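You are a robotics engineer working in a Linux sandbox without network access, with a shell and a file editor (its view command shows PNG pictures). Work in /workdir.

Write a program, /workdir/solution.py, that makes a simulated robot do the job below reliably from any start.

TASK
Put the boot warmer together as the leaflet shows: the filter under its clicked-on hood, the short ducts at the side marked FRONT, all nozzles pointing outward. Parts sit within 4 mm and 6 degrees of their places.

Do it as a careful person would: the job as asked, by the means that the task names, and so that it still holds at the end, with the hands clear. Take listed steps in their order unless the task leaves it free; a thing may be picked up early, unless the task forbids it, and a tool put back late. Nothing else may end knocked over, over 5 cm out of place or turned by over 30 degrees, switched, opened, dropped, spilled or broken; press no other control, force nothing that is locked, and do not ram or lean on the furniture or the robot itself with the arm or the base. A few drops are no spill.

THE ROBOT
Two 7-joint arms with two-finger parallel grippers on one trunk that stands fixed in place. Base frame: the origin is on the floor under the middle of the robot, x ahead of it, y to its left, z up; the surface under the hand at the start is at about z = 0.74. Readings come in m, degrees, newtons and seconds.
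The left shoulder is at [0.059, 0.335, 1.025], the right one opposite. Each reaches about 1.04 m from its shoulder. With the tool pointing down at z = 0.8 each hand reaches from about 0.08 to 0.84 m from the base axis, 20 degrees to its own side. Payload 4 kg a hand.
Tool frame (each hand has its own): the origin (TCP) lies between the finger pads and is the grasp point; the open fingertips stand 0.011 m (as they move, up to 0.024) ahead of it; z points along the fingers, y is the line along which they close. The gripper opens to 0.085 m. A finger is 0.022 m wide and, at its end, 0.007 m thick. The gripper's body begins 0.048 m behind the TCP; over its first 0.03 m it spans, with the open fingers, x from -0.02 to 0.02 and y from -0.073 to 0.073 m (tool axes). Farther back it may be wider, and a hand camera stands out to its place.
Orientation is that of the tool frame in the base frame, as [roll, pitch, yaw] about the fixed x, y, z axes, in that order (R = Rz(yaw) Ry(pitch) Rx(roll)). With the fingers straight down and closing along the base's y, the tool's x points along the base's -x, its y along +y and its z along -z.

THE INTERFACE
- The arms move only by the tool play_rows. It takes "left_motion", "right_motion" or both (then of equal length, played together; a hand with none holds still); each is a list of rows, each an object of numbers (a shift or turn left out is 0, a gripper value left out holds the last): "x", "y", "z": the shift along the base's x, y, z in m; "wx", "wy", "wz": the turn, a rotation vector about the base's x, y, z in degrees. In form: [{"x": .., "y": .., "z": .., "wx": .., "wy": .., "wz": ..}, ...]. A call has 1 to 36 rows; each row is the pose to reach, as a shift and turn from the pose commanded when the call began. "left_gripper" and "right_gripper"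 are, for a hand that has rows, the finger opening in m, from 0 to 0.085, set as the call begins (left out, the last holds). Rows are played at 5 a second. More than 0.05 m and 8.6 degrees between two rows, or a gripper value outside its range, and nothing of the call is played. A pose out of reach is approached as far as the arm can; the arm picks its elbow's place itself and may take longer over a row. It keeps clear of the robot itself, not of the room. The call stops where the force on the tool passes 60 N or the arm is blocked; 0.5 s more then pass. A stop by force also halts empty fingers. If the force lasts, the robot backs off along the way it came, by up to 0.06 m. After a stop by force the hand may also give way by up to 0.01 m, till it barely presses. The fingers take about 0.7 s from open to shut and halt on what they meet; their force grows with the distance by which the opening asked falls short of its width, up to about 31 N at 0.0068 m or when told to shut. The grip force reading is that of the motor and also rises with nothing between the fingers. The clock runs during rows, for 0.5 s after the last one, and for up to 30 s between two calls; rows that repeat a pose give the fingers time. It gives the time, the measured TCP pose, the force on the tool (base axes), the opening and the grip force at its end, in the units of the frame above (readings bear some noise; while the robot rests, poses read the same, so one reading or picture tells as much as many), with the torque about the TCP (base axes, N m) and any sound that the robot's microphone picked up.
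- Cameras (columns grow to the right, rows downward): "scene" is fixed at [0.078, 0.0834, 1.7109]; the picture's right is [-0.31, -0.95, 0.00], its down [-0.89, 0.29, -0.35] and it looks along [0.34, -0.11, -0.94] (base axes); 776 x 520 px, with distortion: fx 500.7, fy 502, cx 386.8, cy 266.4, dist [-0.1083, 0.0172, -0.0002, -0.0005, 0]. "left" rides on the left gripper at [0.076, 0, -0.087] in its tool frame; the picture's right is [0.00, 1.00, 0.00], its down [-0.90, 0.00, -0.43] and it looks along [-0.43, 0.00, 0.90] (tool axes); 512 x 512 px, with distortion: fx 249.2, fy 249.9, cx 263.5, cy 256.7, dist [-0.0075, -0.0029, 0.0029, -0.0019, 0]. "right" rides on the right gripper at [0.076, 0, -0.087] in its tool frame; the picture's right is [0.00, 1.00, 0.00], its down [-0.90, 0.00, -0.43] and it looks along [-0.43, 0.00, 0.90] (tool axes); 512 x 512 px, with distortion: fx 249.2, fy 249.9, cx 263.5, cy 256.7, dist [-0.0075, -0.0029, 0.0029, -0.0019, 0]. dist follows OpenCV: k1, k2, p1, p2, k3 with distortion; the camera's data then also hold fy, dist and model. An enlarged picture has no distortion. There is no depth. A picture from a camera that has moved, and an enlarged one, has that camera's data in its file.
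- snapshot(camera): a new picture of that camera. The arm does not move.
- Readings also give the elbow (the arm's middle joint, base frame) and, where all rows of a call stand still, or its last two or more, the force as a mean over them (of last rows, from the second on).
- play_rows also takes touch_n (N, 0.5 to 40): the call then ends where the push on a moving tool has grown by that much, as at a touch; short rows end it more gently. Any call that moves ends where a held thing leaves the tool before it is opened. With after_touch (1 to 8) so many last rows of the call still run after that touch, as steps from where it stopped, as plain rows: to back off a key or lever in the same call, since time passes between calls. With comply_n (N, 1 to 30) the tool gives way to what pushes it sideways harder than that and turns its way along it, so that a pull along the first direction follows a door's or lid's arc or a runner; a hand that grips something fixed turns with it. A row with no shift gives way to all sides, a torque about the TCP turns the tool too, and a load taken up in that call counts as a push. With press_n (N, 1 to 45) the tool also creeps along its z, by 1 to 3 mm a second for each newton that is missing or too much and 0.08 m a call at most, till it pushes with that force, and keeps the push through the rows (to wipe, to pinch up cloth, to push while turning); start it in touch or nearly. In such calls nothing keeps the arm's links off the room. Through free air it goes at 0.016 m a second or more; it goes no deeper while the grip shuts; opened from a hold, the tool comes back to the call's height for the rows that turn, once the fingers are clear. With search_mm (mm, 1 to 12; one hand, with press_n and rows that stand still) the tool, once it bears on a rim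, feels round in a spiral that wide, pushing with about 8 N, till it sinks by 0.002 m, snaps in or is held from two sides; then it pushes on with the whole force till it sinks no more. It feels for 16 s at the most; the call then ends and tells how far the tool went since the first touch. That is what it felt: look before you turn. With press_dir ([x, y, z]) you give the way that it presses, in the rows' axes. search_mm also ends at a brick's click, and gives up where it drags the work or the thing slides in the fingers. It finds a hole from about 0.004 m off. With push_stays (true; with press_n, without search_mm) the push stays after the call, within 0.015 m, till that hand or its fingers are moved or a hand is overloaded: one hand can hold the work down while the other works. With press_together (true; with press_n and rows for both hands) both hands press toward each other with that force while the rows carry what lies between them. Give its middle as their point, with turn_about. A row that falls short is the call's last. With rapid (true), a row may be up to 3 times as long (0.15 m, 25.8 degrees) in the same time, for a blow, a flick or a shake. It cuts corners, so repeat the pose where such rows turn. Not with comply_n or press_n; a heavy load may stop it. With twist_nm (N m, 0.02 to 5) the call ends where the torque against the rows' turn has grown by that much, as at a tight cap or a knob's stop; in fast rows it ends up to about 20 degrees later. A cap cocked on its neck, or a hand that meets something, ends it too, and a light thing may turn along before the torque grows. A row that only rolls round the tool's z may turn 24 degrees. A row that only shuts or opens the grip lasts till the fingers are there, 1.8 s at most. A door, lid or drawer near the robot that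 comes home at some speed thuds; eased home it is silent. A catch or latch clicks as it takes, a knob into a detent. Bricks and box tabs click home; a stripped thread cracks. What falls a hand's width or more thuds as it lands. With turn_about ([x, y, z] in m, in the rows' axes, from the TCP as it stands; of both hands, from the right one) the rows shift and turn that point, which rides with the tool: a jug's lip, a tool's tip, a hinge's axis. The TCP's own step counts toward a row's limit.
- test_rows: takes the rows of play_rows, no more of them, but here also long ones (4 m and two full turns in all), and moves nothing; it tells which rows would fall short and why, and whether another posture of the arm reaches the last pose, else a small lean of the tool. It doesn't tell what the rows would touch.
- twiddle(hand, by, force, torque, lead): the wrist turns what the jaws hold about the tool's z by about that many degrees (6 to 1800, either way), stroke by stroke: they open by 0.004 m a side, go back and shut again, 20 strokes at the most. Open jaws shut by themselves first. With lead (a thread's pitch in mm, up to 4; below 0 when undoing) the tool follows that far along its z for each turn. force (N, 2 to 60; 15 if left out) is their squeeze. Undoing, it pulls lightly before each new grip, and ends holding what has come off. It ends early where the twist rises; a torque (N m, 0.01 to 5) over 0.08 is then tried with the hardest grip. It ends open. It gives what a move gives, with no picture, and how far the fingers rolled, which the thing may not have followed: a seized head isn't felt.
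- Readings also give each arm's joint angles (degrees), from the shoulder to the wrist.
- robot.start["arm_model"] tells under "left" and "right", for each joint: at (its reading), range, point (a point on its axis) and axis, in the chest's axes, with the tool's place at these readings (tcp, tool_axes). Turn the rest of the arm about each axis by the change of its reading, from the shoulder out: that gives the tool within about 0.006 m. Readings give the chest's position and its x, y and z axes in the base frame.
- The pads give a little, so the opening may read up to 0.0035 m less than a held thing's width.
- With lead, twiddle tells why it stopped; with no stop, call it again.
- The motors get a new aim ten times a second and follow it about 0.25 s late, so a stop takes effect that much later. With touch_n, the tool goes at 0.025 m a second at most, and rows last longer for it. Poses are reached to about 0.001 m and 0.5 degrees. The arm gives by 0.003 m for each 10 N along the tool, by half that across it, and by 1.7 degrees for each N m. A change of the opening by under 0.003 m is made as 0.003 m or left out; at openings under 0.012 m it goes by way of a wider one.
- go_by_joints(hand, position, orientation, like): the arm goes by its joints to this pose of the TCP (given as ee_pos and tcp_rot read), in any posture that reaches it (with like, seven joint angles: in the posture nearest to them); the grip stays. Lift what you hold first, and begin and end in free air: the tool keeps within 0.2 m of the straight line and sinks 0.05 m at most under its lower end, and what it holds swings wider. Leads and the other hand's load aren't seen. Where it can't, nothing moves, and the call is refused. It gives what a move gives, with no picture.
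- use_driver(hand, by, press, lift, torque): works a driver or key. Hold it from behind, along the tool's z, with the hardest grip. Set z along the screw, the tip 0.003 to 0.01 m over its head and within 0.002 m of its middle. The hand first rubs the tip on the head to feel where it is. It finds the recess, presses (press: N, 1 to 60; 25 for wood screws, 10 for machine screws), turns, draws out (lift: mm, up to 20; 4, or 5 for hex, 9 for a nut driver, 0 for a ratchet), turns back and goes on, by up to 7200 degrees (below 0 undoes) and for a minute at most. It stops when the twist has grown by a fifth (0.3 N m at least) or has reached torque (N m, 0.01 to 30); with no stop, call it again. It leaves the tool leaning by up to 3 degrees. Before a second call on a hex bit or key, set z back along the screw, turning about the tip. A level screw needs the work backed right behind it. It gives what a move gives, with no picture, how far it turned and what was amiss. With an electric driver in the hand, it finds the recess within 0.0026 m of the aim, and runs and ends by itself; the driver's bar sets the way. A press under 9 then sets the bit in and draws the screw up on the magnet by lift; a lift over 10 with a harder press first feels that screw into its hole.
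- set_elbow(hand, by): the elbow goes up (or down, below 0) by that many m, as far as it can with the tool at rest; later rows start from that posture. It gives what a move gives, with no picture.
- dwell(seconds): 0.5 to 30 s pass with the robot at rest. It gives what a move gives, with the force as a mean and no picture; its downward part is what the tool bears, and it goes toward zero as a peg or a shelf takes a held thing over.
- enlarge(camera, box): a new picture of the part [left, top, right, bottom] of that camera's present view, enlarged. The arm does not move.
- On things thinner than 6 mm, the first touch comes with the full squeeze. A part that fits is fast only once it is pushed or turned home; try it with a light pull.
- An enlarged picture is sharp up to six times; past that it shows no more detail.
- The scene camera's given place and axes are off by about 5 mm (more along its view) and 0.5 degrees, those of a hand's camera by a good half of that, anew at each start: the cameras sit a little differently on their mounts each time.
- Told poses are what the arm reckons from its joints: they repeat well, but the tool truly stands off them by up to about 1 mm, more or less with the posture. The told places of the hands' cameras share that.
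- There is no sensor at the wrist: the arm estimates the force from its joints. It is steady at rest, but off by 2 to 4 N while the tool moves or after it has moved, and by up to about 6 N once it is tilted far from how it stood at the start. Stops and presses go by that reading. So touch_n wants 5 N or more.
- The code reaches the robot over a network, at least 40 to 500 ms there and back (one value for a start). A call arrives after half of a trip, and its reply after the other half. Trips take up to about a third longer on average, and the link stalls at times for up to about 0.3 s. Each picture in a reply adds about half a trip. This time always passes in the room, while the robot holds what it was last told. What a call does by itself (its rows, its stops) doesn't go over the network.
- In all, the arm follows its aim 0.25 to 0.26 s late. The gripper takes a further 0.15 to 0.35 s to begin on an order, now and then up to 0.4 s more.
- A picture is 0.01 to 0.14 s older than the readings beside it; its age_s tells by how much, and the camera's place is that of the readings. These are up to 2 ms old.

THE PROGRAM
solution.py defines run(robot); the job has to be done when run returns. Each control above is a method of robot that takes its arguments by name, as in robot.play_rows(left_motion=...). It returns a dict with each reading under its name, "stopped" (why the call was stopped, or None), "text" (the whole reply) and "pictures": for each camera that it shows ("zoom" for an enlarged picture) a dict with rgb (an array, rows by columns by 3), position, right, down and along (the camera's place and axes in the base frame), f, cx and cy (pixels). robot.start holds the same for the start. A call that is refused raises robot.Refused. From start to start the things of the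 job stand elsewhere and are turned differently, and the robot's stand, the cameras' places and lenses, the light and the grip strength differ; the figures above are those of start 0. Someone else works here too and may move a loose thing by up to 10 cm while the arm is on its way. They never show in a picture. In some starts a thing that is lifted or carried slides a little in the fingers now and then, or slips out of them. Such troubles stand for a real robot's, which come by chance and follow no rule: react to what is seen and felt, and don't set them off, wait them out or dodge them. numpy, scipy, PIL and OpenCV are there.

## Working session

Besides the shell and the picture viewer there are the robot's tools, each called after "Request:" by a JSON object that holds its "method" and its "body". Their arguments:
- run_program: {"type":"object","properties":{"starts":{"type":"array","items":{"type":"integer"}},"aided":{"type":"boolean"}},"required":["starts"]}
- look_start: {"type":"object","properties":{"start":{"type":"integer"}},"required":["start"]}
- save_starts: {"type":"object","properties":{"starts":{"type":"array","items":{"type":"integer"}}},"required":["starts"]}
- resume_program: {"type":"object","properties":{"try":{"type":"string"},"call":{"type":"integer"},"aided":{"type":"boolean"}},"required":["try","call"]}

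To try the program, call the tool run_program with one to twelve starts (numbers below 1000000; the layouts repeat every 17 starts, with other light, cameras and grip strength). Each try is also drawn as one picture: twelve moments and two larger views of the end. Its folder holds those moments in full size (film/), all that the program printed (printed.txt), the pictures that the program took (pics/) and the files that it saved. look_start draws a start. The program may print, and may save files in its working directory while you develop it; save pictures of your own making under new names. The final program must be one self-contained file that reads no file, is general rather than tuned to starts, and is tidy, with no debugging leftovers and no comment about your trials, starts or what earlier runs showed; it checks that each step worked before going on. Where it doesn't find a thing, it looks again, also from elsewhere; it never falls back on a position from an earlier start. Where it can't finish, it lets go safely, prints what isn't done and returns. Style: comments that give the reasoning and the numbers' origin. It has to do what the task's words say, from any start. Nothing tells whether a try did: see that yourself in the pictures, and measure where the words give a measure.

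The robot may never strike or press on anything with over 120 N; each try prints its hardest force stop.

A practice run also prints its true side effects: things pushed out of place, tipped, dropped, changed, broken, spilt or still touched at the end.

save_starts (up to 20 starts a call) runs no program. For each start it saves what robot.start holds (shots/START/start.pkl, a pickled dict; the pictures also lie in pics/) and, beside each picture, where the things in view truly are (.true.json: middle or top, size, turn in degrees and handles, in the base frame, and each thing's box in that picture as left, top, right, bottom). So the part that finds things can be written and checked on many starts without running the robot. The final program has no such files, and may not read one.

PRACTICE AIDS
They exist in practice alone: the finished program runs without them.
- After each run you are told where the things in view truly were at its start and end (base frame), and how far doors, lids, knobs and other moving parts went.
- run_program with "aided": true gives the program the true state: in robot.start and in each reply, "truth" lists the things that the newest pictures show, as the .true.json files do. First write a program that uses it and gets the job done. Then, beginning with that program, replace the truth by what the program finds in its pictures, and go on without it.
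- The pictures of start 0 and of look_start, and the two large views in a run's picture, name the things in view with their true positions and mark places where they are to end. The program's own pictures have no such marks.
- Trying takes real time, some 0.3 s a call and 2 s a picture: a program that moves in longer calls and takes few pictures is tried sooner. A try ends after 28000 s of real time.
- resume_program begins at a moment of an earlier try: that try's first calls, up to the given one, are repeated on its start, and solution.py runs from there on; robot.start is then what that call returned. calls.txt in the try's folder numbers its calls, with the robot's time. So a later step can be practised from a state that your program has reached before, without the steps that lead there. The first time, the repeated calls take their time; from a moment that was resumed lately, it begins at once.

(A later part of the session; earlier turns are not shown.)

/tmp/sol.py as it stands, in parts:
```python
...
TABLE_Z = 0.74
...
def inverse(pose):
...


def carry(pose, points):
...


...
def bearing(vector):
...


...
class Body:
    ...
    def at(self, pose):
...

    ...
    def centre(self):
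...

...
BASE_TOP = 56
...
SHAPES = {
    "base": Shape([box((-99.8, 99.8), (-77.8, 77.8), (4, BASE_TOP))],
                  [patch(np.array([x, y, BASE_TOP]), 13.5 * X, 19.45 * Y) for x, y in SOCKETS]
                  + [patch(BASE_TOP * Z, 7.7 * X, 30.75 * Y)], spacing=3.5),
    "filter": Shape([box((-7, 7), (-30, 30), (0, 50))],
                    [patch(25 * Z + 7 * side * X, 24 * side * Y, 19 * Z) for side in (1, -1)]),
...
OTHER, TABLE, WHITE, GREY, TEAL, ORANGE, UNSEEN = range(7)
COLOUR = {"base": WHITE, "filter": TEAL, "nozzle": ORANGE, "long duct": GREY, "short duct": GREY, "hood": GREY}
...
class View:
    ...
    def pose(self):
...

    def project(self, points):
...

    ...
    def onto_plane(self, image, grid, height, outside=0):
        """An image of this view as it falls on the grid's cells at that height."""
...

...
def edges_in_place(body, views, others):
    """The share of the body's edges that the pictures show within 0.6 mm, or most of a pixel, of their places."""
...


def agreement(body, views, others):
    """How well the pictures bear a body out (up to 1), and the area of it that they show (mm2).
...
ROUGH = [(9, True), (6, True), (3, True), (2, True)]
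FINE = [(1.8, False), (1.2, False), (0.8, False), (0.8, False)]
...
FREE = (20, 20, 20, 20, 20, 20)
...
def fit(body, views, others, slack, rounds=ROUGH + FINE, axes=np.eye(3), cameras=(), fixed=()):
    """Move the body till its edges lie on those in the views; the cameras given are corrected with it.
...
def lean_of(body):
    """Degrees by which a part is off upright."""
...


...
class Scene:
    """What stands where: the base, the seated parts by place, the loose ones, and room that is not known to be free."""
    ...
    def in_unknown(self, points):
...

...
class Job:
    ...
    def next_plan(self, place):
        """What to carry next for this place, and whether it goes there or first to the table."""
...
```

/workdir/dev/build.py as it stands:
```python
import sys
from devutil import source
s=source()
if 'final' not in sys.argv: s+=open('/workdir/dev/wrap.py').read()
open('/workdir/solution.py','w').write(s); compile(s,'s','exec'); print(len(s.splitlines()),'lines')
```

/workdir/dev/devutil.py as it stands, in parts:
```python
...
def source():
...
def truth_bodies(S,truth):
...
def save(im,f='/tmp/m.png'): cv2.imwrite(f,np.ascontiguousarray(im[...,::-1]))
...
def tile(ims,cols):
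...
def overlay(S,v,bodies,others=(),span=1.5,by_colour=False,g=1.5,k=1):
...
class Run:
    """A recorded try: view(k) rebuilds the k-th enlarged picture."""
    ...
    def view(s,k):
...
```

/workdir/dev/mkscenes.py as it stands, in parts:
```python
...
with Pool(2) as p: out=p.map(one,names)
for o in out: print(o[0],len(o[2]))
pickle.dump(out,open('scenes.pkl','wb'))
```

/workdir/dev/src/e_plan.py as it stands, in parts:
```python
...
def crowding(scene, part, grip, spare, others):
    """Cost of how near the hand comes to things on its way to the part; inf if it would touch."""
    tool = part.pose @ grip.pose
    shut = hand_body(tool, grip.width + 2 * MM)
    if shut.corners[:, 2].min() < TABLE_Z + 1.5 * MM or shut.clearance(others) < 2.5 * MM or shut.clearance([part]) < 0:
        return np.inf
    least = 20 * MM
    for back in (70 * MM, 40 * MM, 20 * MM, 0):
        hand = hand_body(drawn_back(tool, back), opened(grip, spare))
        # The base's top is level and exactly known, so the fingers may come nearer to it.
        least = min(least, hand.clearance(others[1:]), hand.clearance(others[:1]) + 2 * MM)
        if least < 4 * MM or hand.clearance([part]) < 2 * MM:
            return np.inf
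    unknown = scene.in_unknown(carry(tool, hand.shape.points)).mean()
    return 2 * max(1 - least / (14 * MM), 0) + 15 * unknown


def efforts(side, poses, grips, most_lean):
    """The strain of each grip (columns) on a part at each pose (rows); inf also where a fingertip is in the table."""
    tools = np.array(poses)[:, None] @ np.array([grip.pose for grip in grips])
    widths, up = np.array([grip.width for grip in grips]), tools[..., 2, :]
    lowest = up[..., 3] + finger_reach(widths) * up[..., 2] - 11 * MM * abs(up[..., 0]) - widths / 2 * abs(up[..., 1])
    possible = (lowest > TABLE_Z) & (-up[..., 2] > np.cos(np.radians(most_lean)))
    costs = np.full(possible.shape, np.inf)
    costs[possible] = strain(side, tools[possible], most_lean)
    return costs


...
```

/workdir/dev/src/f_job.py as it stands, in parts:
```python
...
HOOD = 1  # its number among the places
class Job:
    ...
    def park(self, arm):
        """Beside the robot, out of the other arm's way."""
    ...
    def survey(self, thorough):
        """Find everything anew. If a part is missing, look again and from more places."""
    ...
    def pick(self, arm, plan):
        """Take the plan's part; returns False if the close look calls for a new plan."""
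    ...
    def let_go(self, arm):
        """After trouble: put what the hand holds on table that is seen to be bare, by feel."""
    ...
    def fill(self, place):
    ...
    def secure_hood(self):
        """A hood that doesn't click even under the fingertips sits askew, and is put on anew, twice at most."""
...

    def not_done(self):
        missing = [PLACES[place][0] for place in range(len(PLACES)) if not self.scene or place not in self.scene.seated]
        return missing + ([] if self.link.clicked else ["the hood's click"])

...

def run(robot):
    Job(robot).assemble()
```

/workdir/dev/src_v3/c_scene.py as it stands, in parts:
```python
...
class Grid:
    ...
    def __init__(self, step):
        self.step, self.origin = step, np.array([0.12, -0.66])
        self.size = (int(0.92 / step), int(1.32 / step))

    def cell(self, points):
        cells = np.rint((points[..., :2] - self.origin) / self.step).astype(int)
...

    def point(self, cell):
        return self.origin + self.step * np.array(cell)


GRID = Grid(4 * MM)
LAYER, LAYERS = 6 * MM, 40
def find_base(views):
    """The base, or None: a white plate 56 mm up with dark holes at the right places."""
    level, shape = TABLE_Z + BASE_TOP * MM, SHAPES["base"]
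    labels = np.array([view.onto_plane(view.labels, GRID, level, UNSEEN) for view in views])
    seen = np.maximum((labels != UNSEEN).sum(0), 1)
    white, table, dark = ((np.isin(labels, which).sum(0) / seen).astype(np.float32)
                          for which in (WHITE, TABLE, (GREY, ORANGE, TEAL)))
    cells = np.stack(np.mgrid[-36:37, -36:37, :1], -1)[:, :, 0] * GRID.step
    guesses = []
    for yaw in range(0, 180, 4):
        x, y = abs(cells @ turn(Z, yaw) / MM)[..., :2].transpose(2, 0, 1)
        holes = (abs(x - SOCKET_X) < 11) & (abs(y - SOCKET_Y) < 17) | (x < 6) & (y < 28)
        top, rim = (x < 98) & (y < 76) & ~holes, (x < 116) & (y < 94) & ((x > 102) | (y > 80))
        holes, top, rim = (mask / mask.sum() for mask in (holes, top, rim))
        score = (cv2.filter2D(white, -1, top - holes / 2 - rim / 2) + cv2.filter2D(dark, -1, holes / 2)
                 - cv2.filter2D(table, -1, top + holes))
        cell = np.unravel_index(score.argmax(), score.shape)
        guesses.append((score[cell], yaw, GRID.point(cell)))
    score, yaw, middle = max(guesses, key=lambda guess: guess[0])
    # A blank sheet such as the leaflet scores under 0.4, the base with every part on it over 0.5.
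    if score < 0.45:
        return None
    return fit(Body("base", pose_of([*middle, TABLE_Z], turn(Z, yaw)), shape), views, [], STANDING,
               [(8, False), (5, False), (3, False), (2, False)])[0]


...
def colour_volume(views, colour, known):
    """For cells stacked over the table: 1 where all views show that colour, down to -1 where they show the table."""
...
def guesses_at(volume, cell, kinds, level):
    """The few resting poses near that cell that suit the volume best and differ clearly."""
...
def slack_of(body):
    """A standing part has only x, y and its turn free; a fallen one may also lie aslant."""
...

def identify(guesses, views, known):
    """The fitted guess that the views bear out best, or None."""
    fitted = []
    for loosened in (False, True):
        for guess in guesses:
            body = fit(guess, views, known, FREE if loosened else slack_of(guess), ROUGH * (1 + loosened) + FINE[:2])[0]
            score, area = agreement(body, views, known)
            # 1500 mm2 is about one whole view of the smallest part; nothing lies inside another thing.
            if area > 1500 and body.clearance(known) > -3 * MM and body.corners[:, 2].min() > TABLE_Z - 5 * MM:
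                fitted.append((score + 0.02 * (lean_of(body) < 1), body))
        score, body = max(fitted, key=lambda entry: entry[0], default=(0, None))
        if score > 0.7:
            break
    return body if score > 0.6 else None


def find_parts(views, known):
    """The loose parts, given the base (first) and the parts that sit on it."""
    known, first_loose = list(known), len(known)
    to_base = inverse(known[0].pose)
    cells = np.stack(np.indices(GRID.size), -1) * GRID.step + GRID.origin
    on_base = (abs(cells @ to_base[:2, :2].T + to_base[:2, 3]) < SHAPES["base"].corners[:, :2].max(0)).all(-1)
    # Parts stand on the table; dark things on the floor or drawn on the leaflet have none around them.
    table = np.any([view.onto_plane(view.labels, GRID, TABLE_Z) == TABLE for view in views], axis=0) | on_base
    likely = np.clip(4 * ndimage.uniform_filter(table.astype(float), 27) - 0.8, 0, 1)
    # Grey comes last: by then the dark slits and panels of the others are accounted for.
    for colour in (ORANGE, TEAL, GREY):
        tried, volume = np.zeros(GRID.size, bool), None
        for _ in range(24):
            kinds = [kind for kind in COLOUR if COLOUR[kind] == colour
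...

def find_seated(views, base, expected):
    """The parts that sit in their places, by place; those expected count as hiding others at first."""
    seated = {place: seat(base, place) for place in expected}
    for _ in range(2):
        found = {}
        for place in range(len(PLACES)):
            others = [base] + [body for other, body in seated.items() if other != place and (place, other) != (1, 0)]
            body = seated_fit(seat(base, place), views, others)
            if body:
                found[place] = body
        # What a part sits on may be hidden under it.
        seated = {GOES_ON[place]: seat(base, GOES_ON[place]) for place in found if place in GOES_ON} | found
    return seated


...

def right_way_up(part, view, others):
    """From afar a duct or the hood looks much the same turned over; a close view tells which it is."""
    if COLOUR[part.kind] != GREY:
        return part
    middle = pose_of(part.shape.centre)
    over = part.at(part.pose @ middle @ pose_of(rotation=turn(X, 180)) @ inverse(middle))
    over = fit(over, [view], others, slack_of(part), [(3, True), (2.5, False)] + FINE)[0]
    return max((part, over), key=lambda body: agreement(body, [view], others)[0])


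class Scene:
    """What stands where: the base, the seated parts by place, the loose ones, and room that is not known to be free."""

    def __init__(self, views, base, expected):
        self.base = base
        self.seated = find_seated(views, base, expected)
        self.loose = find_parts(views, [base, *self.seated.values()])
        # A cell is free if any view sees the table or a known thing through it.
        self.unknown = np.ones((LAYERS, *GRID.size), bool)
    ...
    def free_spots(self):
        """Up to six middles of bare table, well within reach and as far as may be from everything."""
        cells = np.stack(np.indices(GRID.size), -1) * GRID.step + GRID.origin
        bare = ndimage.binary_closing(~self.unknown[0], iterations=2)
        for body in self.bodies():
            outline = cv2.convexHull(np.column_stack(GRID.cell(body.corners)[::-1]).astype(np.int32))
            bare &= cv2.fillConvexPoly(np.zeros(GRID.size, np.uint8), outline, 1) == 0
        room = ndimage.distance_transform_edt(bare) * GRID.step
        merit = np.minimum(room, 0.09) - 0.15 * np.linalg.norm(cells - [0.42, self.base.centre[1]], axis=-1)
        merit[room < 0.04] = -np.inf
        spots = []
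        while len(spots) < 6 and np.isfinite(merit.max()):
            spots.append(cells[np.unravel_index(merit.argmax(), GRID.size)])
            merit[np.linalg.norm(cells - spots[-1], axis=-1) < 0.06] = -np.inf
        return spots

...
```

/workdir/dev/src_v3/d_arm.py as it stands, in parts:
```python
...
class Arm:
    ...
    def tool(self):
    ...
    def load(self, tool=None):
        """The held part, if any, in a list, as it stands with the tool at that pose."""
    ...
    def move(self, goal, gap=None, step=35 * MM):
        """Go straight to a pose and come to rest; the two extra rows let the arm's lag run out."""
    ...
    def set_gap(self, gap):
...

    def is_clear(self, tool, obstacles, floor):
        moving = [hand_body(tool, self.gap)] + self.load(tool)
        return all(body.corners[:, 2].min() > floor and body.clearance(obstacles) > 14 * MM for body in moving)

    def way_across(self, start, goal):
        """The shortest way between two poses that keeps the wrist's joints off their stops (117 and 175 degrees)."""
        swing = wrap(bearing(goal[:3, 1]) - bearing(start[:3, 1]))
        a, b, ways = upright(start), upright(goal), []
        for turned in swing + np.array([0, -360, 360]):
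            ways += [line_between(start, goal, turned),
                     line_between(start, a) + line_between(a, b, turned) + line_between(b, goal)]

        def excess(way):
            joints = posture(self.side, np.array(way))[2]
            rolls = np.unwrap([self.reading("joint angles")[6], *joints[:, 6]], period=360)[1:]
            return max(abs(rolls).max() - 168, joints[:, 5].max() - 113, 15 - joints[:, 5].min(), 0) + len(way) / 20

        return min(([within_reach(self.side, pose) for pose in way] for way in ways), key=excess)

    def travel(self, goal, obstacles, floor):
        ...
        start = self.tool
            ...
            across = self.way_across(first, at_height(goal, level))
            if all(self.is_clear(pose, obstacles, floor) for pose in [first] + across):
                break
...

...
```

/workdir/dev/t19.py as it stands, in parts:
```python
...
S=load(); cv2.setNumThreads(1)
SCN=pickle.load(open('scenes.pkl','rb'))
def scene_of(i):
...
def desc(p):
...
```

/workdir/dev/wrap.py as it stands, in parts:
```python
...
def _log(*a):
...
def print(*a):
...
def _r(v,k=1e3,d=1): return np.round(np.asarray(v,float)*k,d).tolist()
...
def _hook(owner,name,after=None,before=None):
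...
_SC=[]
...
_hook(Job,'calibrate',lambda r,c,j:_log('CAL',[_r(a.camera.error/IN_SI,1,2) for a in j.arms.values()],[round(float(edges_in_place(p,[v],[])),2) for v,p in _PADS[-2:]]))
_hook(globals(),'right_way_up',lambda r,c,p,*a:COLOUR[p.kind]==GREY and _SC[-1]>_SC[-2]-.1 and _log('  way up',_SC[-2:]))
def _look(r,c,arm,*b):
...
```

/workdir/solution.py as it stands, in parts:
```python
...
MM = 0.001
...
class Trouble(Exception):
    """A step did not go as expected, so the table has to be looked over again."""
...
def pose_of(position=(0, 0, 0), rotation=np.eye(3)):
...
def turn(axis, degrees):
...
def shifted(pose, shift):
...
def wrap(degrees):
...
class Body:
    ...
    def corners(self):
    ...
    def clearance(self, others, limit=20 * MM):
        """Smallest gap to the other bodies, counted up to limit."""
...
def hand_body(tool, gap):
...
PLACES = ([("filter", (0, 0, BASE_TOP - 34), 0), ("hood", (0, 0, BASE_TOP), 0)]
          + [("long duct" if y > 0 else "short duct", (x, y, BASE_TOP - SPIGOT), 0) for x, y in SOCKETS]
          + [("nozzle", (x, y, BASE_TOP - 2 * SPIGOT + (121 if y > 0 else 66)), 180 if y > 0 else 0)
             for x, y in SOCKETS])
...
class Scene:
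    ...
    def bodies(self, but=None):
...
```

```bash
cd /workdir/dev && export OMP_NUM_THREADS=1 && (timeout 1500 python3 t19.py 60-260 > /tmp/t19.out 2>&1 &) ; grep -h -A2 "REFUSED" ../runs/01[12]_*/log.txt | cut -c1-330 | head -30; grep -h "swing" ../runs/01[12]_*/log.txt | cut -c1-200 | head -20
```

```text
[ 296.3 c196 p64] REFUSED go_by_joints it found no way there; nothing moved
[ 301.2 c199 p64]   swing right [-85.  -7.  -8. 131. -44.  93. -44.] [ 162.   13. -133.  132.  -43.   81.  -57.]
[ 318.3 c206 p66]   refit short duct [1.5, -1.9, 2.4] 3.6 [0.94, 0.95, 0.94] vs truth [0.7, 0.1, -0.1] yaw -0.0 lean 0.1/0
--
[ 736.5 c335 p96] REFUSED go_by_joints it found no way there; nothing moved
[ 744.5 c339 p96]   swing left [  1. -22.  52. 134. -35.  81. -60.] [ 162.   14. -140.  133.  -39.   87.  -52.]
[ 761.2 c345 p98]   refit long duct [-0.2, 0.3, 0.0] 0.3 [0.95, 0.94, 0.94] vs truth [0.9, -0.0, 0.5] yaw 0.3 lean 0.0/0
--
[1022.9 c486 p139] REFUSED go_by_joints it found no way there; nothing moved
[1034.3 c490 p139]   swing left [-10. -22.  40. 132. -33.  83. 115.] [ 152.   17. -152.  132.  -36.   88.  123.]
[1051.8 c497 p141]   refit nozzle [0.5, 0.4, -0.0] 0.1 [0.86, 0.86, 0.84] vs truth [0.2, 0.6, -0.2] yaw 0.5 lean 0.0/0
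--
[ 139.6 c77 p28] REFUSED go_by_joints it found no way there; nothing moved
[ 145.1 c80 p28]   swing left [ 53. -63.  46. 128.  17.  58.  31.] [ 165.   13. -136.  128.  -40.   78.  117.]
[ 158.4 c86 p30]   refit hood [-1.1, -1.6, -0.1] 0.4 [0.96, 0.95, 0.96] vs truth [0.3, -0.3, 0.4] yaw 0.7 lean 0.0/0
--
[ 313.7 c187 p58] REFUSED go_by_joints it found no way there; nothing moved
[ 321.9 c191 p58]   swing right [-43.  -5.  41. 128. -38.  94. -42.] [ 173.   11. -112.  128.  -37.   87.  -51.]
[ 333.2 c197 p60]   refit short duct [-0.3, -0.6, 0.0] 0.9 [0.96, 0.94, 0.97] vs truth [-1.2, -0.7, 0.0] yaw 0.5 lean 0.0/0
--
[ 371.2 c224 p68] REFUSED go_by_joints it found no way there; nothing moved
[ 382.4 c229 p68]   swing left [-82.  -4.  11. 128. -33. 100. -35.] [ 159.   12. -118.  128.  -33.   92.  -47.]
[ 394.3 c235 p70]   refit short duct [-0.8, -1.8, -0.1] 1.0 [0.96, 0.97, 0.96] vs truth [-0.4, 0.3, -0.1] yaw 0.5 lean 0.1/0
--
[ 511.0 c287 p81] REFUSED go_by_joints it found no way there; nothing moved
[ 523.8 c290 p81]   swing left [-68.  -4.  24. 129. -33.  99. -36.] [ 161.   11. -116.  129.  -33.   92.  -47.]
[ 535.7 c296 p83]   refit short duct [-0.6, -1.7, -0.1] 0.9 [0.95, 0.95, 0.96] vs truth [-0.1, 0.3, -0.1] yaw 0.0 lean 0.0/0
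--
[ 645.3 c341 p91] REFUSED go_by_joints it found no way there; nothing moved
[ 657.5 c344 p91]   swing left [-68.  -5.  24. 128. -33.  99. -36.] [ 160.   11. -117.  128.  -33.   92.  -46.]
[ 301.2 c199 p64]   swing right [-85.  -7.  -8. 131. -44.  93. -44.] [ 162.   13. -133.  132.  -43.   81.  -57.]
[ 744.5 c339 p96]   swing left [  1. -22.  52. 134. -35.  81. -60.] [ 162.   14. -140.  133.  -39.   87.  -52.]
[1034.3 c490 p139]   swing left [-10. -22.  40. 132. -33.  83. 115.] [ 152.   17. -152.  132.  -36.   88.  123.]
[ 145.1 c80 p28]   swing left [ 53. -63.  46. 128.  17.  58.  31.] [ 165.   13. -136.  128.  -40.   78.  117.]
[ 321.9 c191 p58]   swing right [-43.  -5.  41. 128. -38.  94. -42.] [ 173.   11. -112.  128.  -37.   87.  -51.]
[ 382.4 c229 p68]   swing left [-82.  -4.  11. 128. -33. 100. -35.] [ 159.   12. -118.  128.  -33.   92.  -47.]
[ 523.8 c290 p81]   swing left [-68.  -4.  24. 129. -33.  99. -36.] [ 161.   11. -116.  129.  -33.   92.  -47.]
[ 657.5 c344 p91]   swing left [-68.  -5.  24. 128. -33.  99. -36.] [ 160.   11. -117.  128.  -33.   92.  -46.]
```

```bash
cd /workdir/dev && python3 - <<'E'
p='src/d_arm.py'; s=open(p).read()
old=s[s.index("    def is_clear("):s.index("    def way_across")]
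new='''    def is_clear(self, tool, obstacles, floor, sag=0.0):
        """Whether hand and load are above floor and clear of the obstacles, even if the load slides down by sag."""
        moving = [hand_body(tool, self.gap)] + self.load(tool)
        return (all(body.corners[:, 2].min() > floor for body in moving)
                and all(body.clearance(obstacles) > 14 * MM for body in moving + self.load(shifted(tool, -sag * Z))))

'''
s=s.replace(old,new)
s=s.replace("if all(self.is_clear(pose, obstacles, floor) for pose in [first] + across):","if all(self.is_clear(pose, obstacles, floor, 15 * MM) for pose in [first] + across):")
open(p,'w').write(s)

p='src/f_job.py'; s=open(p).read()
old=s[s.index("    def not_done("):s.index("def run(robot)")]
new='''    def empty_hands(self):
        for arm in self.arms.values():
            if arm.held:
                self.let_go(arm)

    def work(self):
        """Survey and fill the places until a survey finds them all filled; returns whether one did."""
        setbacks = 0  # troubles in a row with no part seated in between
        for _ in range(50):
            try:
                self.empty_hands()
                self.survey(thorough=setbacks > 2)
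                if len(self.scene.seated) == len(PLACES) and (self.link.clicked or self.hood_tries == 3):
                    return True
                for place in range(len(PLACES)):
                    if place not in self.scene.seated:
                        self.fill(place)
                        setbacks = self.alarms = 0
                    if place == HOOD:
                        self.secure_hood()
            except Trouble as trouble:
                print(f"Looking again: {trouble}.")
                setbacks += 1
                if setbacks == 10:
                    break
        return False

    def assemble(self):
        checked = self.work()
        with contextlib.suppress(Trouble):
            self.empty_hands()
        for arm in self.arms.values():
            with contextlib.suppress(Trouble):
                self.park(arm)
        undone = [PLACES[place][0] for place in range(len(PLACES)) if not self.scene or place not in self.scene.seated]
        undone += ["the hood's click"] * (not self.link.clicked) + ["the last check"] * (not checked)
        print("Not done: " + ", ".join(undone) if undone else "The boot warmer is put together.")


'''
s=s.replace(old,new); open(p,'w').write(s)

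w=open('wrap.py').read()
w=w.replace("def run(robot):",'''_CHAOS=None
def _chaos(robot):
    rng=np.random.default_rng(int(abs(robot.start['left_ee_pos'][0])*1e4+robot.start['pictures']['scene']['f']*100)); left=dict(_CHAOS)
    trav=Job.travel; pick=Job.pick
    def travel(j,arm,goal):
        k=arm.held and arm.held.kind
        if k and left.get(k,0)>0 and j.direct_now and rng.uniform()<left[k]:
            left[k]-=1; fol=arm.follow
            def cut(poses,gap=None):
                del arm.follow
                n=max(2,int(len(poses)*rng.uniform(.1,.7))); poses=poses[:n]; t=poses[-1]
                fol(poses+[t]*2)
                tip=t@pose_of(rotation=turn(Y if rng.uniform()<.6 else X,rng.choice([-1,1])*rng.uniform(12,25)))
                if arm.is_clear(tip,j.scene.bodies(),0.76):
                    with contextlib.suppress(Trouble): arm.move(tip)
                arm.held=None; arm.set_gap(.085); _log('CHAOS drop',k,_r(arm.tool[:3,3]))
                raise Trouble('dropped on purpose')
            arm.follow=cut
        return trav(j,arm,goal)
    def pk(j,arm,plan):
        if left.get('moved',0)>0 and rng.uniform()<.15:
            left['moved']-=1; a=rng.uniform(0,360); d=rng.uniform(.015,.1)*turn(Z,a)@X
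            plan.part.pose=shifted(plan.part.pose,d); _log('CHAOS belief',plan.part.kind,_r(d))
        return pick(j,arm,plan)
    _hook(Job,'next_plan',lambda r,c,j,place:setattr(j,'direct_now',r[1]))
    Job.travel=travel; Job.pick=pk
def run(robot):
    if _CHAOS: _chaos(robot)''')
open('wrap.py','w').write(w)
open('build.py','w').write('''import sys
from devutil import source
s=source()
if 'final' not in sys.argv: s+=open('/workdir/dev/wrap.py').read()
for a in sys.argv[1:]:
    if a[0]=='{': s=s.replace('_CHAOS=None','_CHAOS='+a)
open('/workdir/solution.py','w').write(s); compile(s,'s','exec'); print(len(s.splitlines()),'lines')
''')
E
python3 build.py '{"filter":0.6,"hood":0.6,"long duct":0.5,"short duct":0.4,"nozzle":2,"moved":1}'; sleep 420; cat /tmp/t19.out
```

```text
1796 lines
80 place 9 nozzle rest 3 gap 5: found no way to take hold of a nozzle t 1
130 place 7 nozzle rest 4 gap 28: found no way to take hold of a nozzle t 1
```

```bash
sleep 570; cat /tmp/t19.out
```

```text
80 place 9 nozzle rest 3 gap 5: found no way to take hold of a nozzle t 1
130 place 7 nozzle rest 4 gap 28: found no way to take hold of a nozzle t 1
```

```bash
sleep 200; cat /tmp/t19.out; pgrep -f t19.py | wc -l
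```

```text
80 place 9 nozzle rest 3 gap 5: found no way to take hold of a nozzle t 1
130 place 7 nozzle rest 4 gap 28: found no way to take hold of a nozzle t 1
('filter', 1) 4/4 1.0; ('filter', 2) 13/13 1.2; ('hood', 1) 4/4 1.8; ('hood', 2) 7/7 1.1; ('hood', 3) 6/6 2.0; ('long duct', 1) 9/9 1.9; ('long duct', 2) 11/11 1.5; ('long duct', 3) 14/14 2.0; ('nozzle', 1) 18/18 1.6; ('nozzle', 2) 16/16 1.4; ('nozzle', 3) 14/15 1.5; ('nozzle', 4) 12/13 1.2; ('nozzle', 5) 10/10 2.0; ('nozzle', 6) 10/10 2.1; ('short duct', 1) 16/16 1.7; ('short duct', 2) 15/15 1.6; ('short duct', 3) 19/19 2.1; 0
```

```bash
cd /workdir/dev && export OMP_NUM_THREADS=1 && python3 - <<'E'
p='src/e_plan.py'; s=open(p).read()
old=s[s.index("    unknown = scene.in_unknown(carry(tool, hand.shape.points)).mean()"):s.index("def efforts")]
new='''    # With a load, the hand comes and goes vertically.
    if any(shut.at(shifted(tool, rise * MM * Z)).clearance(others) < 4 * MM for rise in (30, 70)):
        return np.inf
'''+old
s=s.replace(old,new); open(p,'w').write(s)
E
cat > t21.py <<'E'
# plans for the untouched scenes
from t19 import *
def clean(i):
    sc=scene_of(i); J=S.Job.__new__(S.Job); J.scene=sc; s=[]; t0=time.time()
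    for p in range(10):
        for _ in range(3):
            plan,direct=J.next_plan(p); sc.loose.remove(plan.part); s.append(desc(plan).replace('0>0','')+('' if direct else '!')+f'c{plan.grip.cost:.1f}')
            if direct: sc.seated[p]=plan.goal; break
            sc.loose.append(plan.goal)
    return SCN[i][0][4:]+' '+' '.join(s)+f' t{time.time()-t0:.0f}'
with Pool(2) as p:
    for o in p.imap(clean,range(len(SCN))): print(o)
E
python3 t21.py; python3 build.py '{"filter":0.6,"hood":0.6,"long duct":0.5,"short duct":0.4,"nozzle":2,"moved":1}'
```

```text
start17 fi:lw14t0/0c1.4 ho:lw25t0/0c1.5 lo:rw33t0/0c0.8 lo:lw45t0/0c1.0 sh:lw33t0/0c0.8 sh:lw33t10/10c0.7 no:rw33t0/0c0.8 no:lw33t0/0c0.8 no:lw33t0/0c1.4 no:lw33t0/0c1.2 t8
start19 fi:lw14t0/0c1.4 ho:lw71t0/0c2.3 lo:rw33t10/10c0.8 lo:lw33t0/0c1.4 sh:rw33t0/0c1.2 sh:lw33t0/0c0.8 no:rw33t0/0c0.8 no:lw33t0/0c0.8 no:lw33t0/0c1.2 no:rw33t0/0c1.8 t10
start22 fi:lw14t0/0c1.4 ho:lw71t0/0c2.4 lo:lw45t-10/-10c1.2 lo:lw33t30/30c0.9 sh:lw33t0/0c0.8 sh:rw33t-40/-40!c0.8 sh:lw33t0/0c0.8 no:lw33t30/30c0.7 no:lw33t0/0c0.8 no:rw33t-10/-10c1.0 no:rw33t-10/-10c1.0 t13
start26 fi:lw14t0/0c1.4 ho:lw25t0/0c1.5 lo:lw33t10/10c0.8 lo:lw33t-20/-20c0.8 sh:lw33t0/0c0.8 sh:rw45t-40/-40c1.6 no:lw33t20/20c0.7 no:lw33t0/0c0.8 no:rw33t0/0c1.2 no:rw33t-10/-10c1.0 t3
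start18 fi:lw14t0/0c1.4 ho:rw25t0/0c1.5 lo:lw45t0/0c1.0 lo:rw33t0/0c0.8 sh:rw33t0/0c0.8 sh:lw33t0/0c1.5 no:rw33t0/0c0.8 no:rw33t0/0c0.8 no:lw33t0/0c2.6 no:lw33t0/0c1.2 t7
start20 fi:lw14t0/0c1.4 ho:lw25t0/0c1.5 lo:rw33t0/0c0.8 lo:lw33t0/0c0.8 sh:lw33t0/0c0.8 sh:rw33t20/20c0.7 no:rw33t0/0c0.8 no:lw33t0/0c0.8 no:lw33t0/0c1.2 no:lw33t0/0c1.2 t8
start21 fi:rw60t0/0c2.5 ho:rw25t0/0c1.5 lo:lw33t0/0c0.8 lo:rw33t0/0c0.8 sh:lw33t0/0c0.8 sh:rw33t0/0c0.8 no:rw33t0/0c0.8 no:rw33t0/0c0.8 no:rw33t0/0c1.2 no:rw33t0/0c1.4 t7
start23 fi:rw14t0/0c1.4 ho12>0:rw25t25/30c1.7 lo:rw33t0/0c0.8 lo:rw45t0/0c1.0 sh:rw33t0/0c0.9 sh:lw33t0/0c0.8 no:rw33t0/0c0.8 no:rw33t0/0c0.8 no:rw33t0/0c1.2 no:lw33t0/0c1.2 t6
start24 fi:lw14t0/0c1.4 ho:lw25t0/0c1.8 lo:lw45t0/0c1.0 lo:lw45t0/0c1.0 sh:rw33t0/0c0.8 sh:lw33t0/0c0.8 no:lw33t0/0c0.8 no:lw33t0/0c1.8 no:rw33t0/0c1.2 no:lw33t0/0c1.2 t4
start25 fi:rw14t0/0c1.4 ho:rw71t0/0c2.3 lo:rw33t0/0c0.8 lo:rw45t0/0c1.0 sh:rw33t0/0c0.9 sh:lw33t0/0c0.9 no:rw33t0/0c0.8 no:rw33t0/0c0.8 no:rw33t0/0c1.2 no:lw33t0/0c1.2 t13
start28 fi:lw14t0/0c1.4 ho:rw71t0/0c2.3 lo:lw33t10/10c0.8 lo:rw33t-10/-10c1.2 sh:lw33t0/0c0.8 sh:rw45t-40/-40c1.6 no:lw33t20/20c0.7 no:lw33t0/0c0.8 no:rw33t0/0c1.2 no:rw33t-10/-10c1.0 t3
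start31 fi:lw14t10/10c1.4 ho:lw25t0/0c1.5 lo:lw33t0/0c0.8 lo:rw45t20/20c1.1 sh:lw33t0/0c0.8 sh:rw45t30/30!c1.1 sh:lw33t0/0c0.8 no:lw33t0/0c0.8 no:rw33t0/0c0.8 no:lw33t0/0c1.4 no:rw33t-10/-10c1.9 t11
1799 lines
```

```bash
cd /workdir/dev && export OMP_NUM_THREADS=1 && cat > t22.py <<'E'
from devutil import *
S=load()
R=Run(S,sys.argv[1]); ks=list(map(int,sys.argv[2].split(','))); views=[R.view(k) for k in ks]; last=R.view(ks[-1]+2)
for v in views: v.camera.error=[i['error'] for k,i in R.info.items() if k>ks[-1]+1 and i['side']==v.side][0]
T=truth_bodies(S,[t for v in views for t in v.truth])
ag=S.agreement
def agr(b,v,o):
    r=ag(b,v,o)
    if b.kind==sys.argv[3] and r[0]>.45: print(b.kind,(b.centre*1e3).round(1),round(S.lean_of(b),1),round(S.bearing(b.pose[:3,0])),np.round(r,2),round(S.edges_in_place(b,v,o),2))
    return r
S.agreement=agr
sc=S.Scene(views,last.bodies[0],[])
t=[b for b in T if b.kind==sys.argv[3]][0]; print('truth'); o=[b for b in sc.bodies() if np.linalg.norm(b.centre-t.centre)>.02]; agr(t,views,o)
ims=[]
for v in views:
    uv=v.project(t.centre)[0].astype(int)
    if (uv>40).all() and (uv<472).all():
        im=overlay(S,v,[t],o,k=4); ims.append(im[4*(uv[1]-40):4*(uv[1]+40),4*(uv[0]-40):4*(uv[0]+40)])
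save(tile(ims,3))
E
python3 t22.py 012_start23 7,9,11,13,15,17 hood; grep -m3 "SCENE\|CAL" ../runs/012_start23/log.txt | cut -c1-500
```

```text
hood [ 466.6 -540.3  745.7] 48.9 -89 [5.70000e-01 5.83668e+03] 0.55
hood [ 491.7 -560.4  756.1] 110.3 -23 [5.00000e-01 4.75733e+03] 0.37
hood [ 464.  -540.2  745.7] 130.4 -89 [4.80000e-01 5.86759e+03] 0.39
hood [ 456.  -540.1  746.3] 49.7 -90 [5.30000e-01 6.00259e+03] 0.58
hood [439.8 137.6 774.7] 93.5 158 [4.6000e-01 6.2709e+03] 0.23
hood [442.7 146.  776. ] 103.4 -28 [5.00000e-01 7.36387e+03] 0.25
hood [446.  150.7 773.5] 95.6 -11 [4.80000e-01 6.77028e+03] 0.29
hood [ 809.1 -451.8  749.6] 88.5 -162 [4.80000e-01 3.89721e+03] 0.3
hood [ 808.4 -453.8  750. ] 96.2 -105 [4.80000e-01 3.89247e+03] 0.28
hood [ 811.5 -451.3  768.5] 84.3 -172 [5.30000e-01 2.53539e+03] 0.34
hood [ 812.2 -450.8  767.4] 93.7 -177 [4.70000e-01 2.50272e+03] 0.23
hood [ 839.6 -477.6  748.6] 31.4 -138 [5.60000e-01 2.09463e+03] 0.43
hood [170.1  10.  733.4] 45.6 179 [4.70000e-01 4.93519e+03] 0.32
hood [178.7   7.8 743.4] 134.8 -179 [5.10000e-01 4.70718e+03] 0.45
hood [166.5  -3.4 729.6] 138.6 147 [5.20000e-01 4.68294e+03] 0.45
hood [ 164.4 -224.   730.9] 138.2 -2 [4.60000e-01 4.95245e+03] 0.36
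hood [ 182.6 -190.7  752.8] 61.1 165 [5.50000e-01 5.31264e+03] 0.44
hood [ 182.  -207.4  752.7] 137.7 -167 [5.10000e-01 5.06135e+03] 0.43
hood [ 809.1 -451.8  749.6] 88.5 -162 [4.80000e-01 3.89721e+03] 0.3
hood [ 808.4 -453.8  750. ] 96.2 -105 [4.80000e-01 3.89247e+03] 0.28
hood [ 811.5 -451.3  768.5] 84.3 -172 [5.30000e-01 2.53539e+03] 0.34
hood [ 812.2 -450.8  767.4] 93.7 -177 [4.70000e-01 2.50272e+03] 0.23
hood [ 839.6 -477.6  748.6] 31.4 -138 [5.60000e-01 2.09463e+03] 0.43
hood [ 463.7 -540.2  745.8] 48.9 -91 [5.70000e-01 5.81966e+03] 0.57
hood [ 464.4 -540.2  745.9] 131.3 -90 [5.20000e-01 5.83016e+03] 0.46
hood [ 463.1 -540.   746.2] 50.1 -90 [5.40000e-01 5.87673e+03] 0.53
hood [ 253.1 -118.7  750.5] 0.0 -71 [6.500000e-01 1.119578e+04] 0.49
hood [ 253.6 -119.2  751.4] 94.2 -24 [6.400000e-01 1.025063e+04] 0.42
hood [ 253.3 -117.1  750.4] 89.0 -10 [6.700000e-01 1.029185e+04] 0.47
hood [ 253.7 -118.6  752.7] 176.2 109 [6.700000e-01 1.100608e+04] 0.49
hood [ 253.8 -118.3  753.2] 12.4 -71 [6.900000e-01 1.071482e+04] 0.55
hood [ 253.8 -119.2  750.7] 95.2 -17 [6.5000e-01 1.0212e+04] 0.43
hood [ 253.3 -117.4  749.9] 90.2 21 [6.600000e-01 1.018117e+04] 0.44
hood [ 253.7 -118.4  753.5] 165.0 108 [6.200000e-01 1.067987e+04] 0.42
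truth
hood [ 258. -117.  750.] 0.0 -71 [6.000000e-01 1.158172e+04] 0.38
[  71.2 c39 p18] CAL [[0.65, 2.71, 4.61, 0.29, 0.05, -0.01], [-0.81, -6.4, -7.55, -0.97, 0.71, -0.13]]
[  71.2 c39 p18] SCENE 6 views; base [518.3, -108.4, 770.0] -85.5 seated [] [-0.18, -0.16, -0.14, -0.14, -0.15, -0.16, -0.1, -0.09, -0.13, -0.11] loose no[378,-7,784]0/0.71 no[322,-307,784]0/0.75 no[421,-271,784]0/0.81 no[347,130,784]0/0.77 fi[273,48,765]0/0.74 lo[476,43,801]0/0.75 sh[553,-386,773]0/0.73 lo[540,-261,800]0/0.74 sh[443,145,773]0/0.75 ho[253,-119,751]0/0.65
[ 170.8 c68 p25] SCENE 6 views; base [518.3, -108.2, 770.0] -85.5 seated [] [-0.15, -0.16, -0.14, -0.13, -0.15, -0.14, -0.1, -0.08, -0.14, -0.09] loose no[378,-7,784]0/0.71 no[321,-307,784]0/0.78 no[421,-271,784]0/0.78 no[347,130,784]0/0.77 fi[274,48,765]0/0.77 lo[476,43,801]0/0.73 sh[553,-385,773]0/0.72 lo[540,-260,800]0/0.73 sh[443,146,773]0/0.74 ho[254,-119,754]8/0.69
```

View /tmp/m.png

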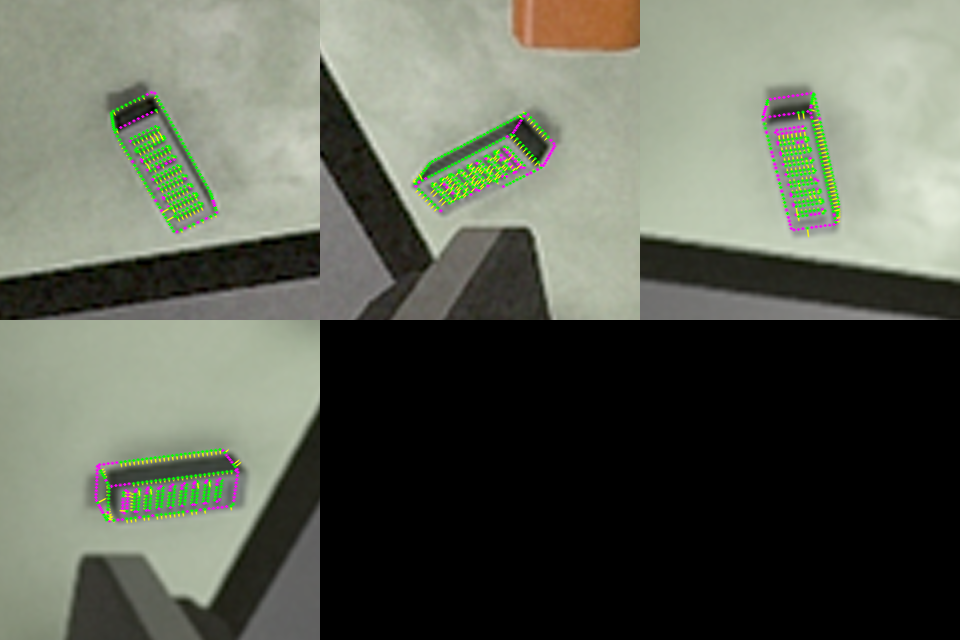

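```bash
cd /workdir/dev && for d in ../runs/01[012]_*; do echo -n "$(basename $d) "; grep -m1 SCENE $d/log.txt | grep -o "[a-z][a-z]\[[-0-9,]*\][0-9]*/[0-9.]*" | sed 's/\[.*\]/ /' | tr '\n' ';'; echo; done; grep -h "way up" ../runs/012*/log.txt | head
```

```text
010_start0 
010_start2 
011_start17 no 0/0.78;no 0/0.81;no 0/0.74;no 0/0.79;fi 0/0.77;sh 0/0.73;lo 0/0.75;sh 0/0.75;lo 0/0.73;ho 0/0.86;
011_start19 no 0/0.83;no 0/0.82;no 0/0.84;no 0/0.81;fi 0/0.82;sh 0/0.75;sh 0/0.73;lo 0/0.79;lo 0/0.78;ho 0/0.87;
011_start22 no 0/0.77;no 0/0.75;no 0/0.77;no 0/0.76;fi 0/0.77;lo 0/0.72;sh 0/0.73;lo 0/0.72;sh 2/0.69;ho 0/0.66;
011_start26 no 0/0.80;no 0/0.77;no 0/0.80;no 0/0.79;fi 0/0.77;lo 0/0.74;sh 0/0.71;lo 0/0.66;sh 0/0.67;ho 0/0.81;
012_start18 no 0/0.81;no 0/0.80;no 0/0.82;no 0/0.83;fi 0/0.77;sh 0/0.77;lo 0/0.71;lo 0/0.78;ho 0/0.81;sh 0/0.66;
012_start20 no 0/0.79;no 0/0.81;no 0/0.81;no 0/0.80;fi 0/0.78;lo 0/0.79;lo 0/0.79;sh 0/0.77;sh 0/0.76;ho 0/0.86;
012_start21 no 0/0.80;no 0/0.77;no 0/0.83;no 0/0.76;fi 0/0.79;sh 0/0.75;lo 0/0.74;sh 0/0.67;lo 0/0.74;ho 0/0.85;
012_start23 no 0/0.71;no 0/0.75;no 0/0.81;no 0/0.77;fi 0/0.74;lo 0/0.75;sh 0/0.73;lo 0/0.74;sh 0/0.75;ho 0/0.65;
012_start24 no 0/0.85;no 0/0.83;no 0/0.85;no 0/0.83;fi 0/0.83;sh 0/0.75;lo 0/0.82;sh 0/0.74;lo 0/0.81;ho 0/0.88;
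012_start25 no 0/0.85;no 0/0.84;no 0/0.84;no 0/0.82;fi 0/0.83;sh 0/0.75;lo 0/0.81;sh 0/0.77;lo 0/0.82;ho 0/0.89;
012_start28 no 0/0.83;no 0/0.84;no 0/0.81;no 0/0.80;fi 0/0.85;lo 0/0.77;lo 0/0.78;sh 0/0.70;ho 0/0.85;sh 0/0.80;
012_start31 no 0/0.84;no 0/0.81;no 0/0.87;no 0/0.83;fi 0/0.85;sh 0/0.78;lo 0/0.80;sh 0/0.79;lo 0/0.80;ho 0/0.87;
```

```bash
cd /workdir/dev && export OMP_NUM_THREADS=1 && python3 - <<'E'
p='src/c_scene.py'; s=open(p).read()
a=s.index("def identify("); b=s.index("def find_seated")
s=s[:a]+'''# Real parts score 0.65 to 0.9 in a survey, chance likenesses among other things up to 0.57.
SURE, LIKELY = 0.7, 0.6


def identify(guesses, views, known):
    """The fitted guess that the views bear out best, after its score."""
    best = (0, None)
    for aslant in (False, True):
        for guess in guesses:
            body = fit(guess, views, known, FREE if aslant else slack_of(guess), ROUGH * (1 + aslant) + FINE[:2])[0]
            (score, area), gap = agreement(body, views, known), body.clearance(known)
            # Parts mostly stand, and lie aslant only if they lean on something.
            score += 0.03 * (lean_of(body) < 1) - 0.08 * (aslant and gap > 3 * MM)
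            # 1500 mm2 is about one whole view of the smallest part; nothing lies inside another thing.
            if score > best[0] and area > 1500 and gap > -3 * MM and body.corners[:, 2].min() > TABLE_Z - 5 * MM:
                best = (score, body)
        if best[0] > SURE:
            break
    return best


def find_parts(views, known):
    """The loose parts, given the base (first) and the parts that sit on it."""
    known, first_loose = list(known), len(known)
    to_base = inverse(known[0].pose)
    on_base = (abs(GRID.points @ to_base[:2, :2].T + to_base[:2, 3]) < SHAPES["base"].corners[:, :2].max(0)).all(-1)
    # Parts stand on the table; dark things on the floor or drawn on the leaflet have none around them.
    table = np.any([view.onto_plane(view.labels, GRID, TABLE_Z) == TABLE for view in views], axis=0) | on_base
    amid_table = np.clip(4 * ndimage.uniform_filter(table.astype(float), 27) - 0.8, 0, 1)

    def wanted(colour):
        return [kind for kind in COLOUR if COLOUR[kind] == colour
                and sum(place[0] == kind for place in PLACES) > sum(body.kind == kind for body in known)]

    @functools.cache
    def evidence(colour, count):
        """The colour's volume and, from above, its peaks, which wide areas of it (the floor) don't give."""
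        volume = colour_volume(views, colour, known[:count])
        volume[:int(BASE_TOP * MM / LAYER), on_base] = -1
        peaks = ndimage.gaussian_filter(np.maximum(volume, 0), 1.5).max(0)
        return volume, (peaks - 0.5 * ndimage.uniform_filter(peaks, 35)) * amid_table

    def examine(colour, cell, needed):
        level = TABLE_Z + on_base[cell] * BASE_TOP * MM
        score, body = identify(guesses_at(evidence(colour, len(known))[0], cell, wanted(colour), level), views, known)
        if score > needed:
            known.append(body)
        return score

    # Grey comes last: by then the dark slits and panels of the others are accounted for.
    for colour in (ORANGE, TEAL, GREY):
        tried, doubtful = np.zeros(GRID.size, bool), []
        while wanted(colour) and len(doubtful) < 20:
            peaks = np.where(tried, 0, evidence(colour, len(known))[1])
            if peaks.max() < 0.12:
                break
            cell = np.unravel_index(peaks.argmax(), GRID.size)
            score = examine(colour, cell, SURE)
            if score <= SURE:
                doubtful.append((score, cell))
                tried |= np.linalg.norm(GRID.points - GRID.points[cell], axis=-1) < 35 * MM
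        for _, cell in sorted(doubtful, reverse=True)[:6]:
            if wanted(colour):
                examine(colour, cell, LIKELY)
    return known[first_loose:]


'''+s[b:]
s=s.replace('''        self.size = (int(0.92 / step), int(1.32 / step))
''','''        self.size = (int(0.92 / step), int(1.32 / step))
        self.points = np.stack(np.indices(self.size), -1) * step + self.origin
''')
s=s.replace('''
    def point(self, cell):
        return self.origin + self.step * np.array(cell)
''','')
s=s.replace("GRID.point(cell)","GRID.points[cell]")
s=s.replace('''        cells = np.stack(np.indices(GRID.size), -1) * GRID.step + GRID.origin
        bare =''','''        bare =''')
s=s.replace("np.linalg.norm(cells - [0.42, self.base.centre[1]], axis=-1)","np.linalg.norm(GRID.points - [0.42, self.base.centre[1]], axis=-1)")
s=s.replace("spots.append(cells[np.unravel_index","spots.append(GRID.points[np.unravel_index").replace("np.linalg.norm(cells - spots[-1], axis=-1)","np.linalg.norm(GRID.points - spots[-1], axis=-1)")
a=s.index("def right_way_up("); b=s.index("class Scene")
s=s[:a]+'''def right_way_up(part, view, others):
    """From afar a duct looks much the same turned over, and the hood also on its side; a close view tells."""
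    if COLOUR[part.kind] != GREY:
        return part
    middle, ways = pose_of(part.shape.centre), [part]
    for rotation in [turn(X, 180)] + [turn(Y, 90), turn(Y, -90)] * (part.kind == "hood"):
        way = part.at(part.pose @ middle @ pose_of(rotation=rotation) @ inverse(middle))
        way = way.at(shifted(way.pose, (part.corners[:, 2].min() - way.corners[:, 2].min()) * Z))
        ways.append(fit(way, [view], others, slack_of(way), [(3, True), (2.5, False)] + FINE)[0])
    return max(ways, key=lambda way: agreement(way, [view], others)[0] + 0.03 * (way is part))


'''+s[b:]
open(p,'w').write(s)
w=open('wrap.py').read()
w=w.replace("COLOUR[p.kind]==GREY and _SC[-1]>_SC[-2]-.1 and _log('  way up',_SC[-2:]))","COLOUR[p.kind]==GREY and _wayup(_SC[-(4 if p.kind=='hood' else 2):]))\ndef _wayup(s):\n    if max(s[1:])>s[0]-.1: _log('  way up',s)")
open('wrap.py','w').write(w)
E
sed -i 's/print(o\[0\],len(o\[2\]))/print(o[0],len(o[2]),[(k[:2],round(S.lean_of(S.Body(k,p)))) for k,p in o[2] if S.lean_of(S.Body(k,p))>.9])/' mkscenes.py; time python3 mkscenes.py;  python3 build.py '{"filter":0.6,"hood":0.6,"long duct":0.5,"short duct":0.4,"nozzle":2,"moved":1}'
```

```text
011_start17 10 []
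011_start19 10 []
011_start22 10 []
011_start26 10 []
012_start18 10 []
012_start20 10 []
012_start21 10 []
012_start23 10 []
012_start24 10 []
012_start25 10 []
012_start28 10 []
012_start31 10 []
1815 lines
real	1m52.553s
user	3m30.936s
sys	0m0.941s
```

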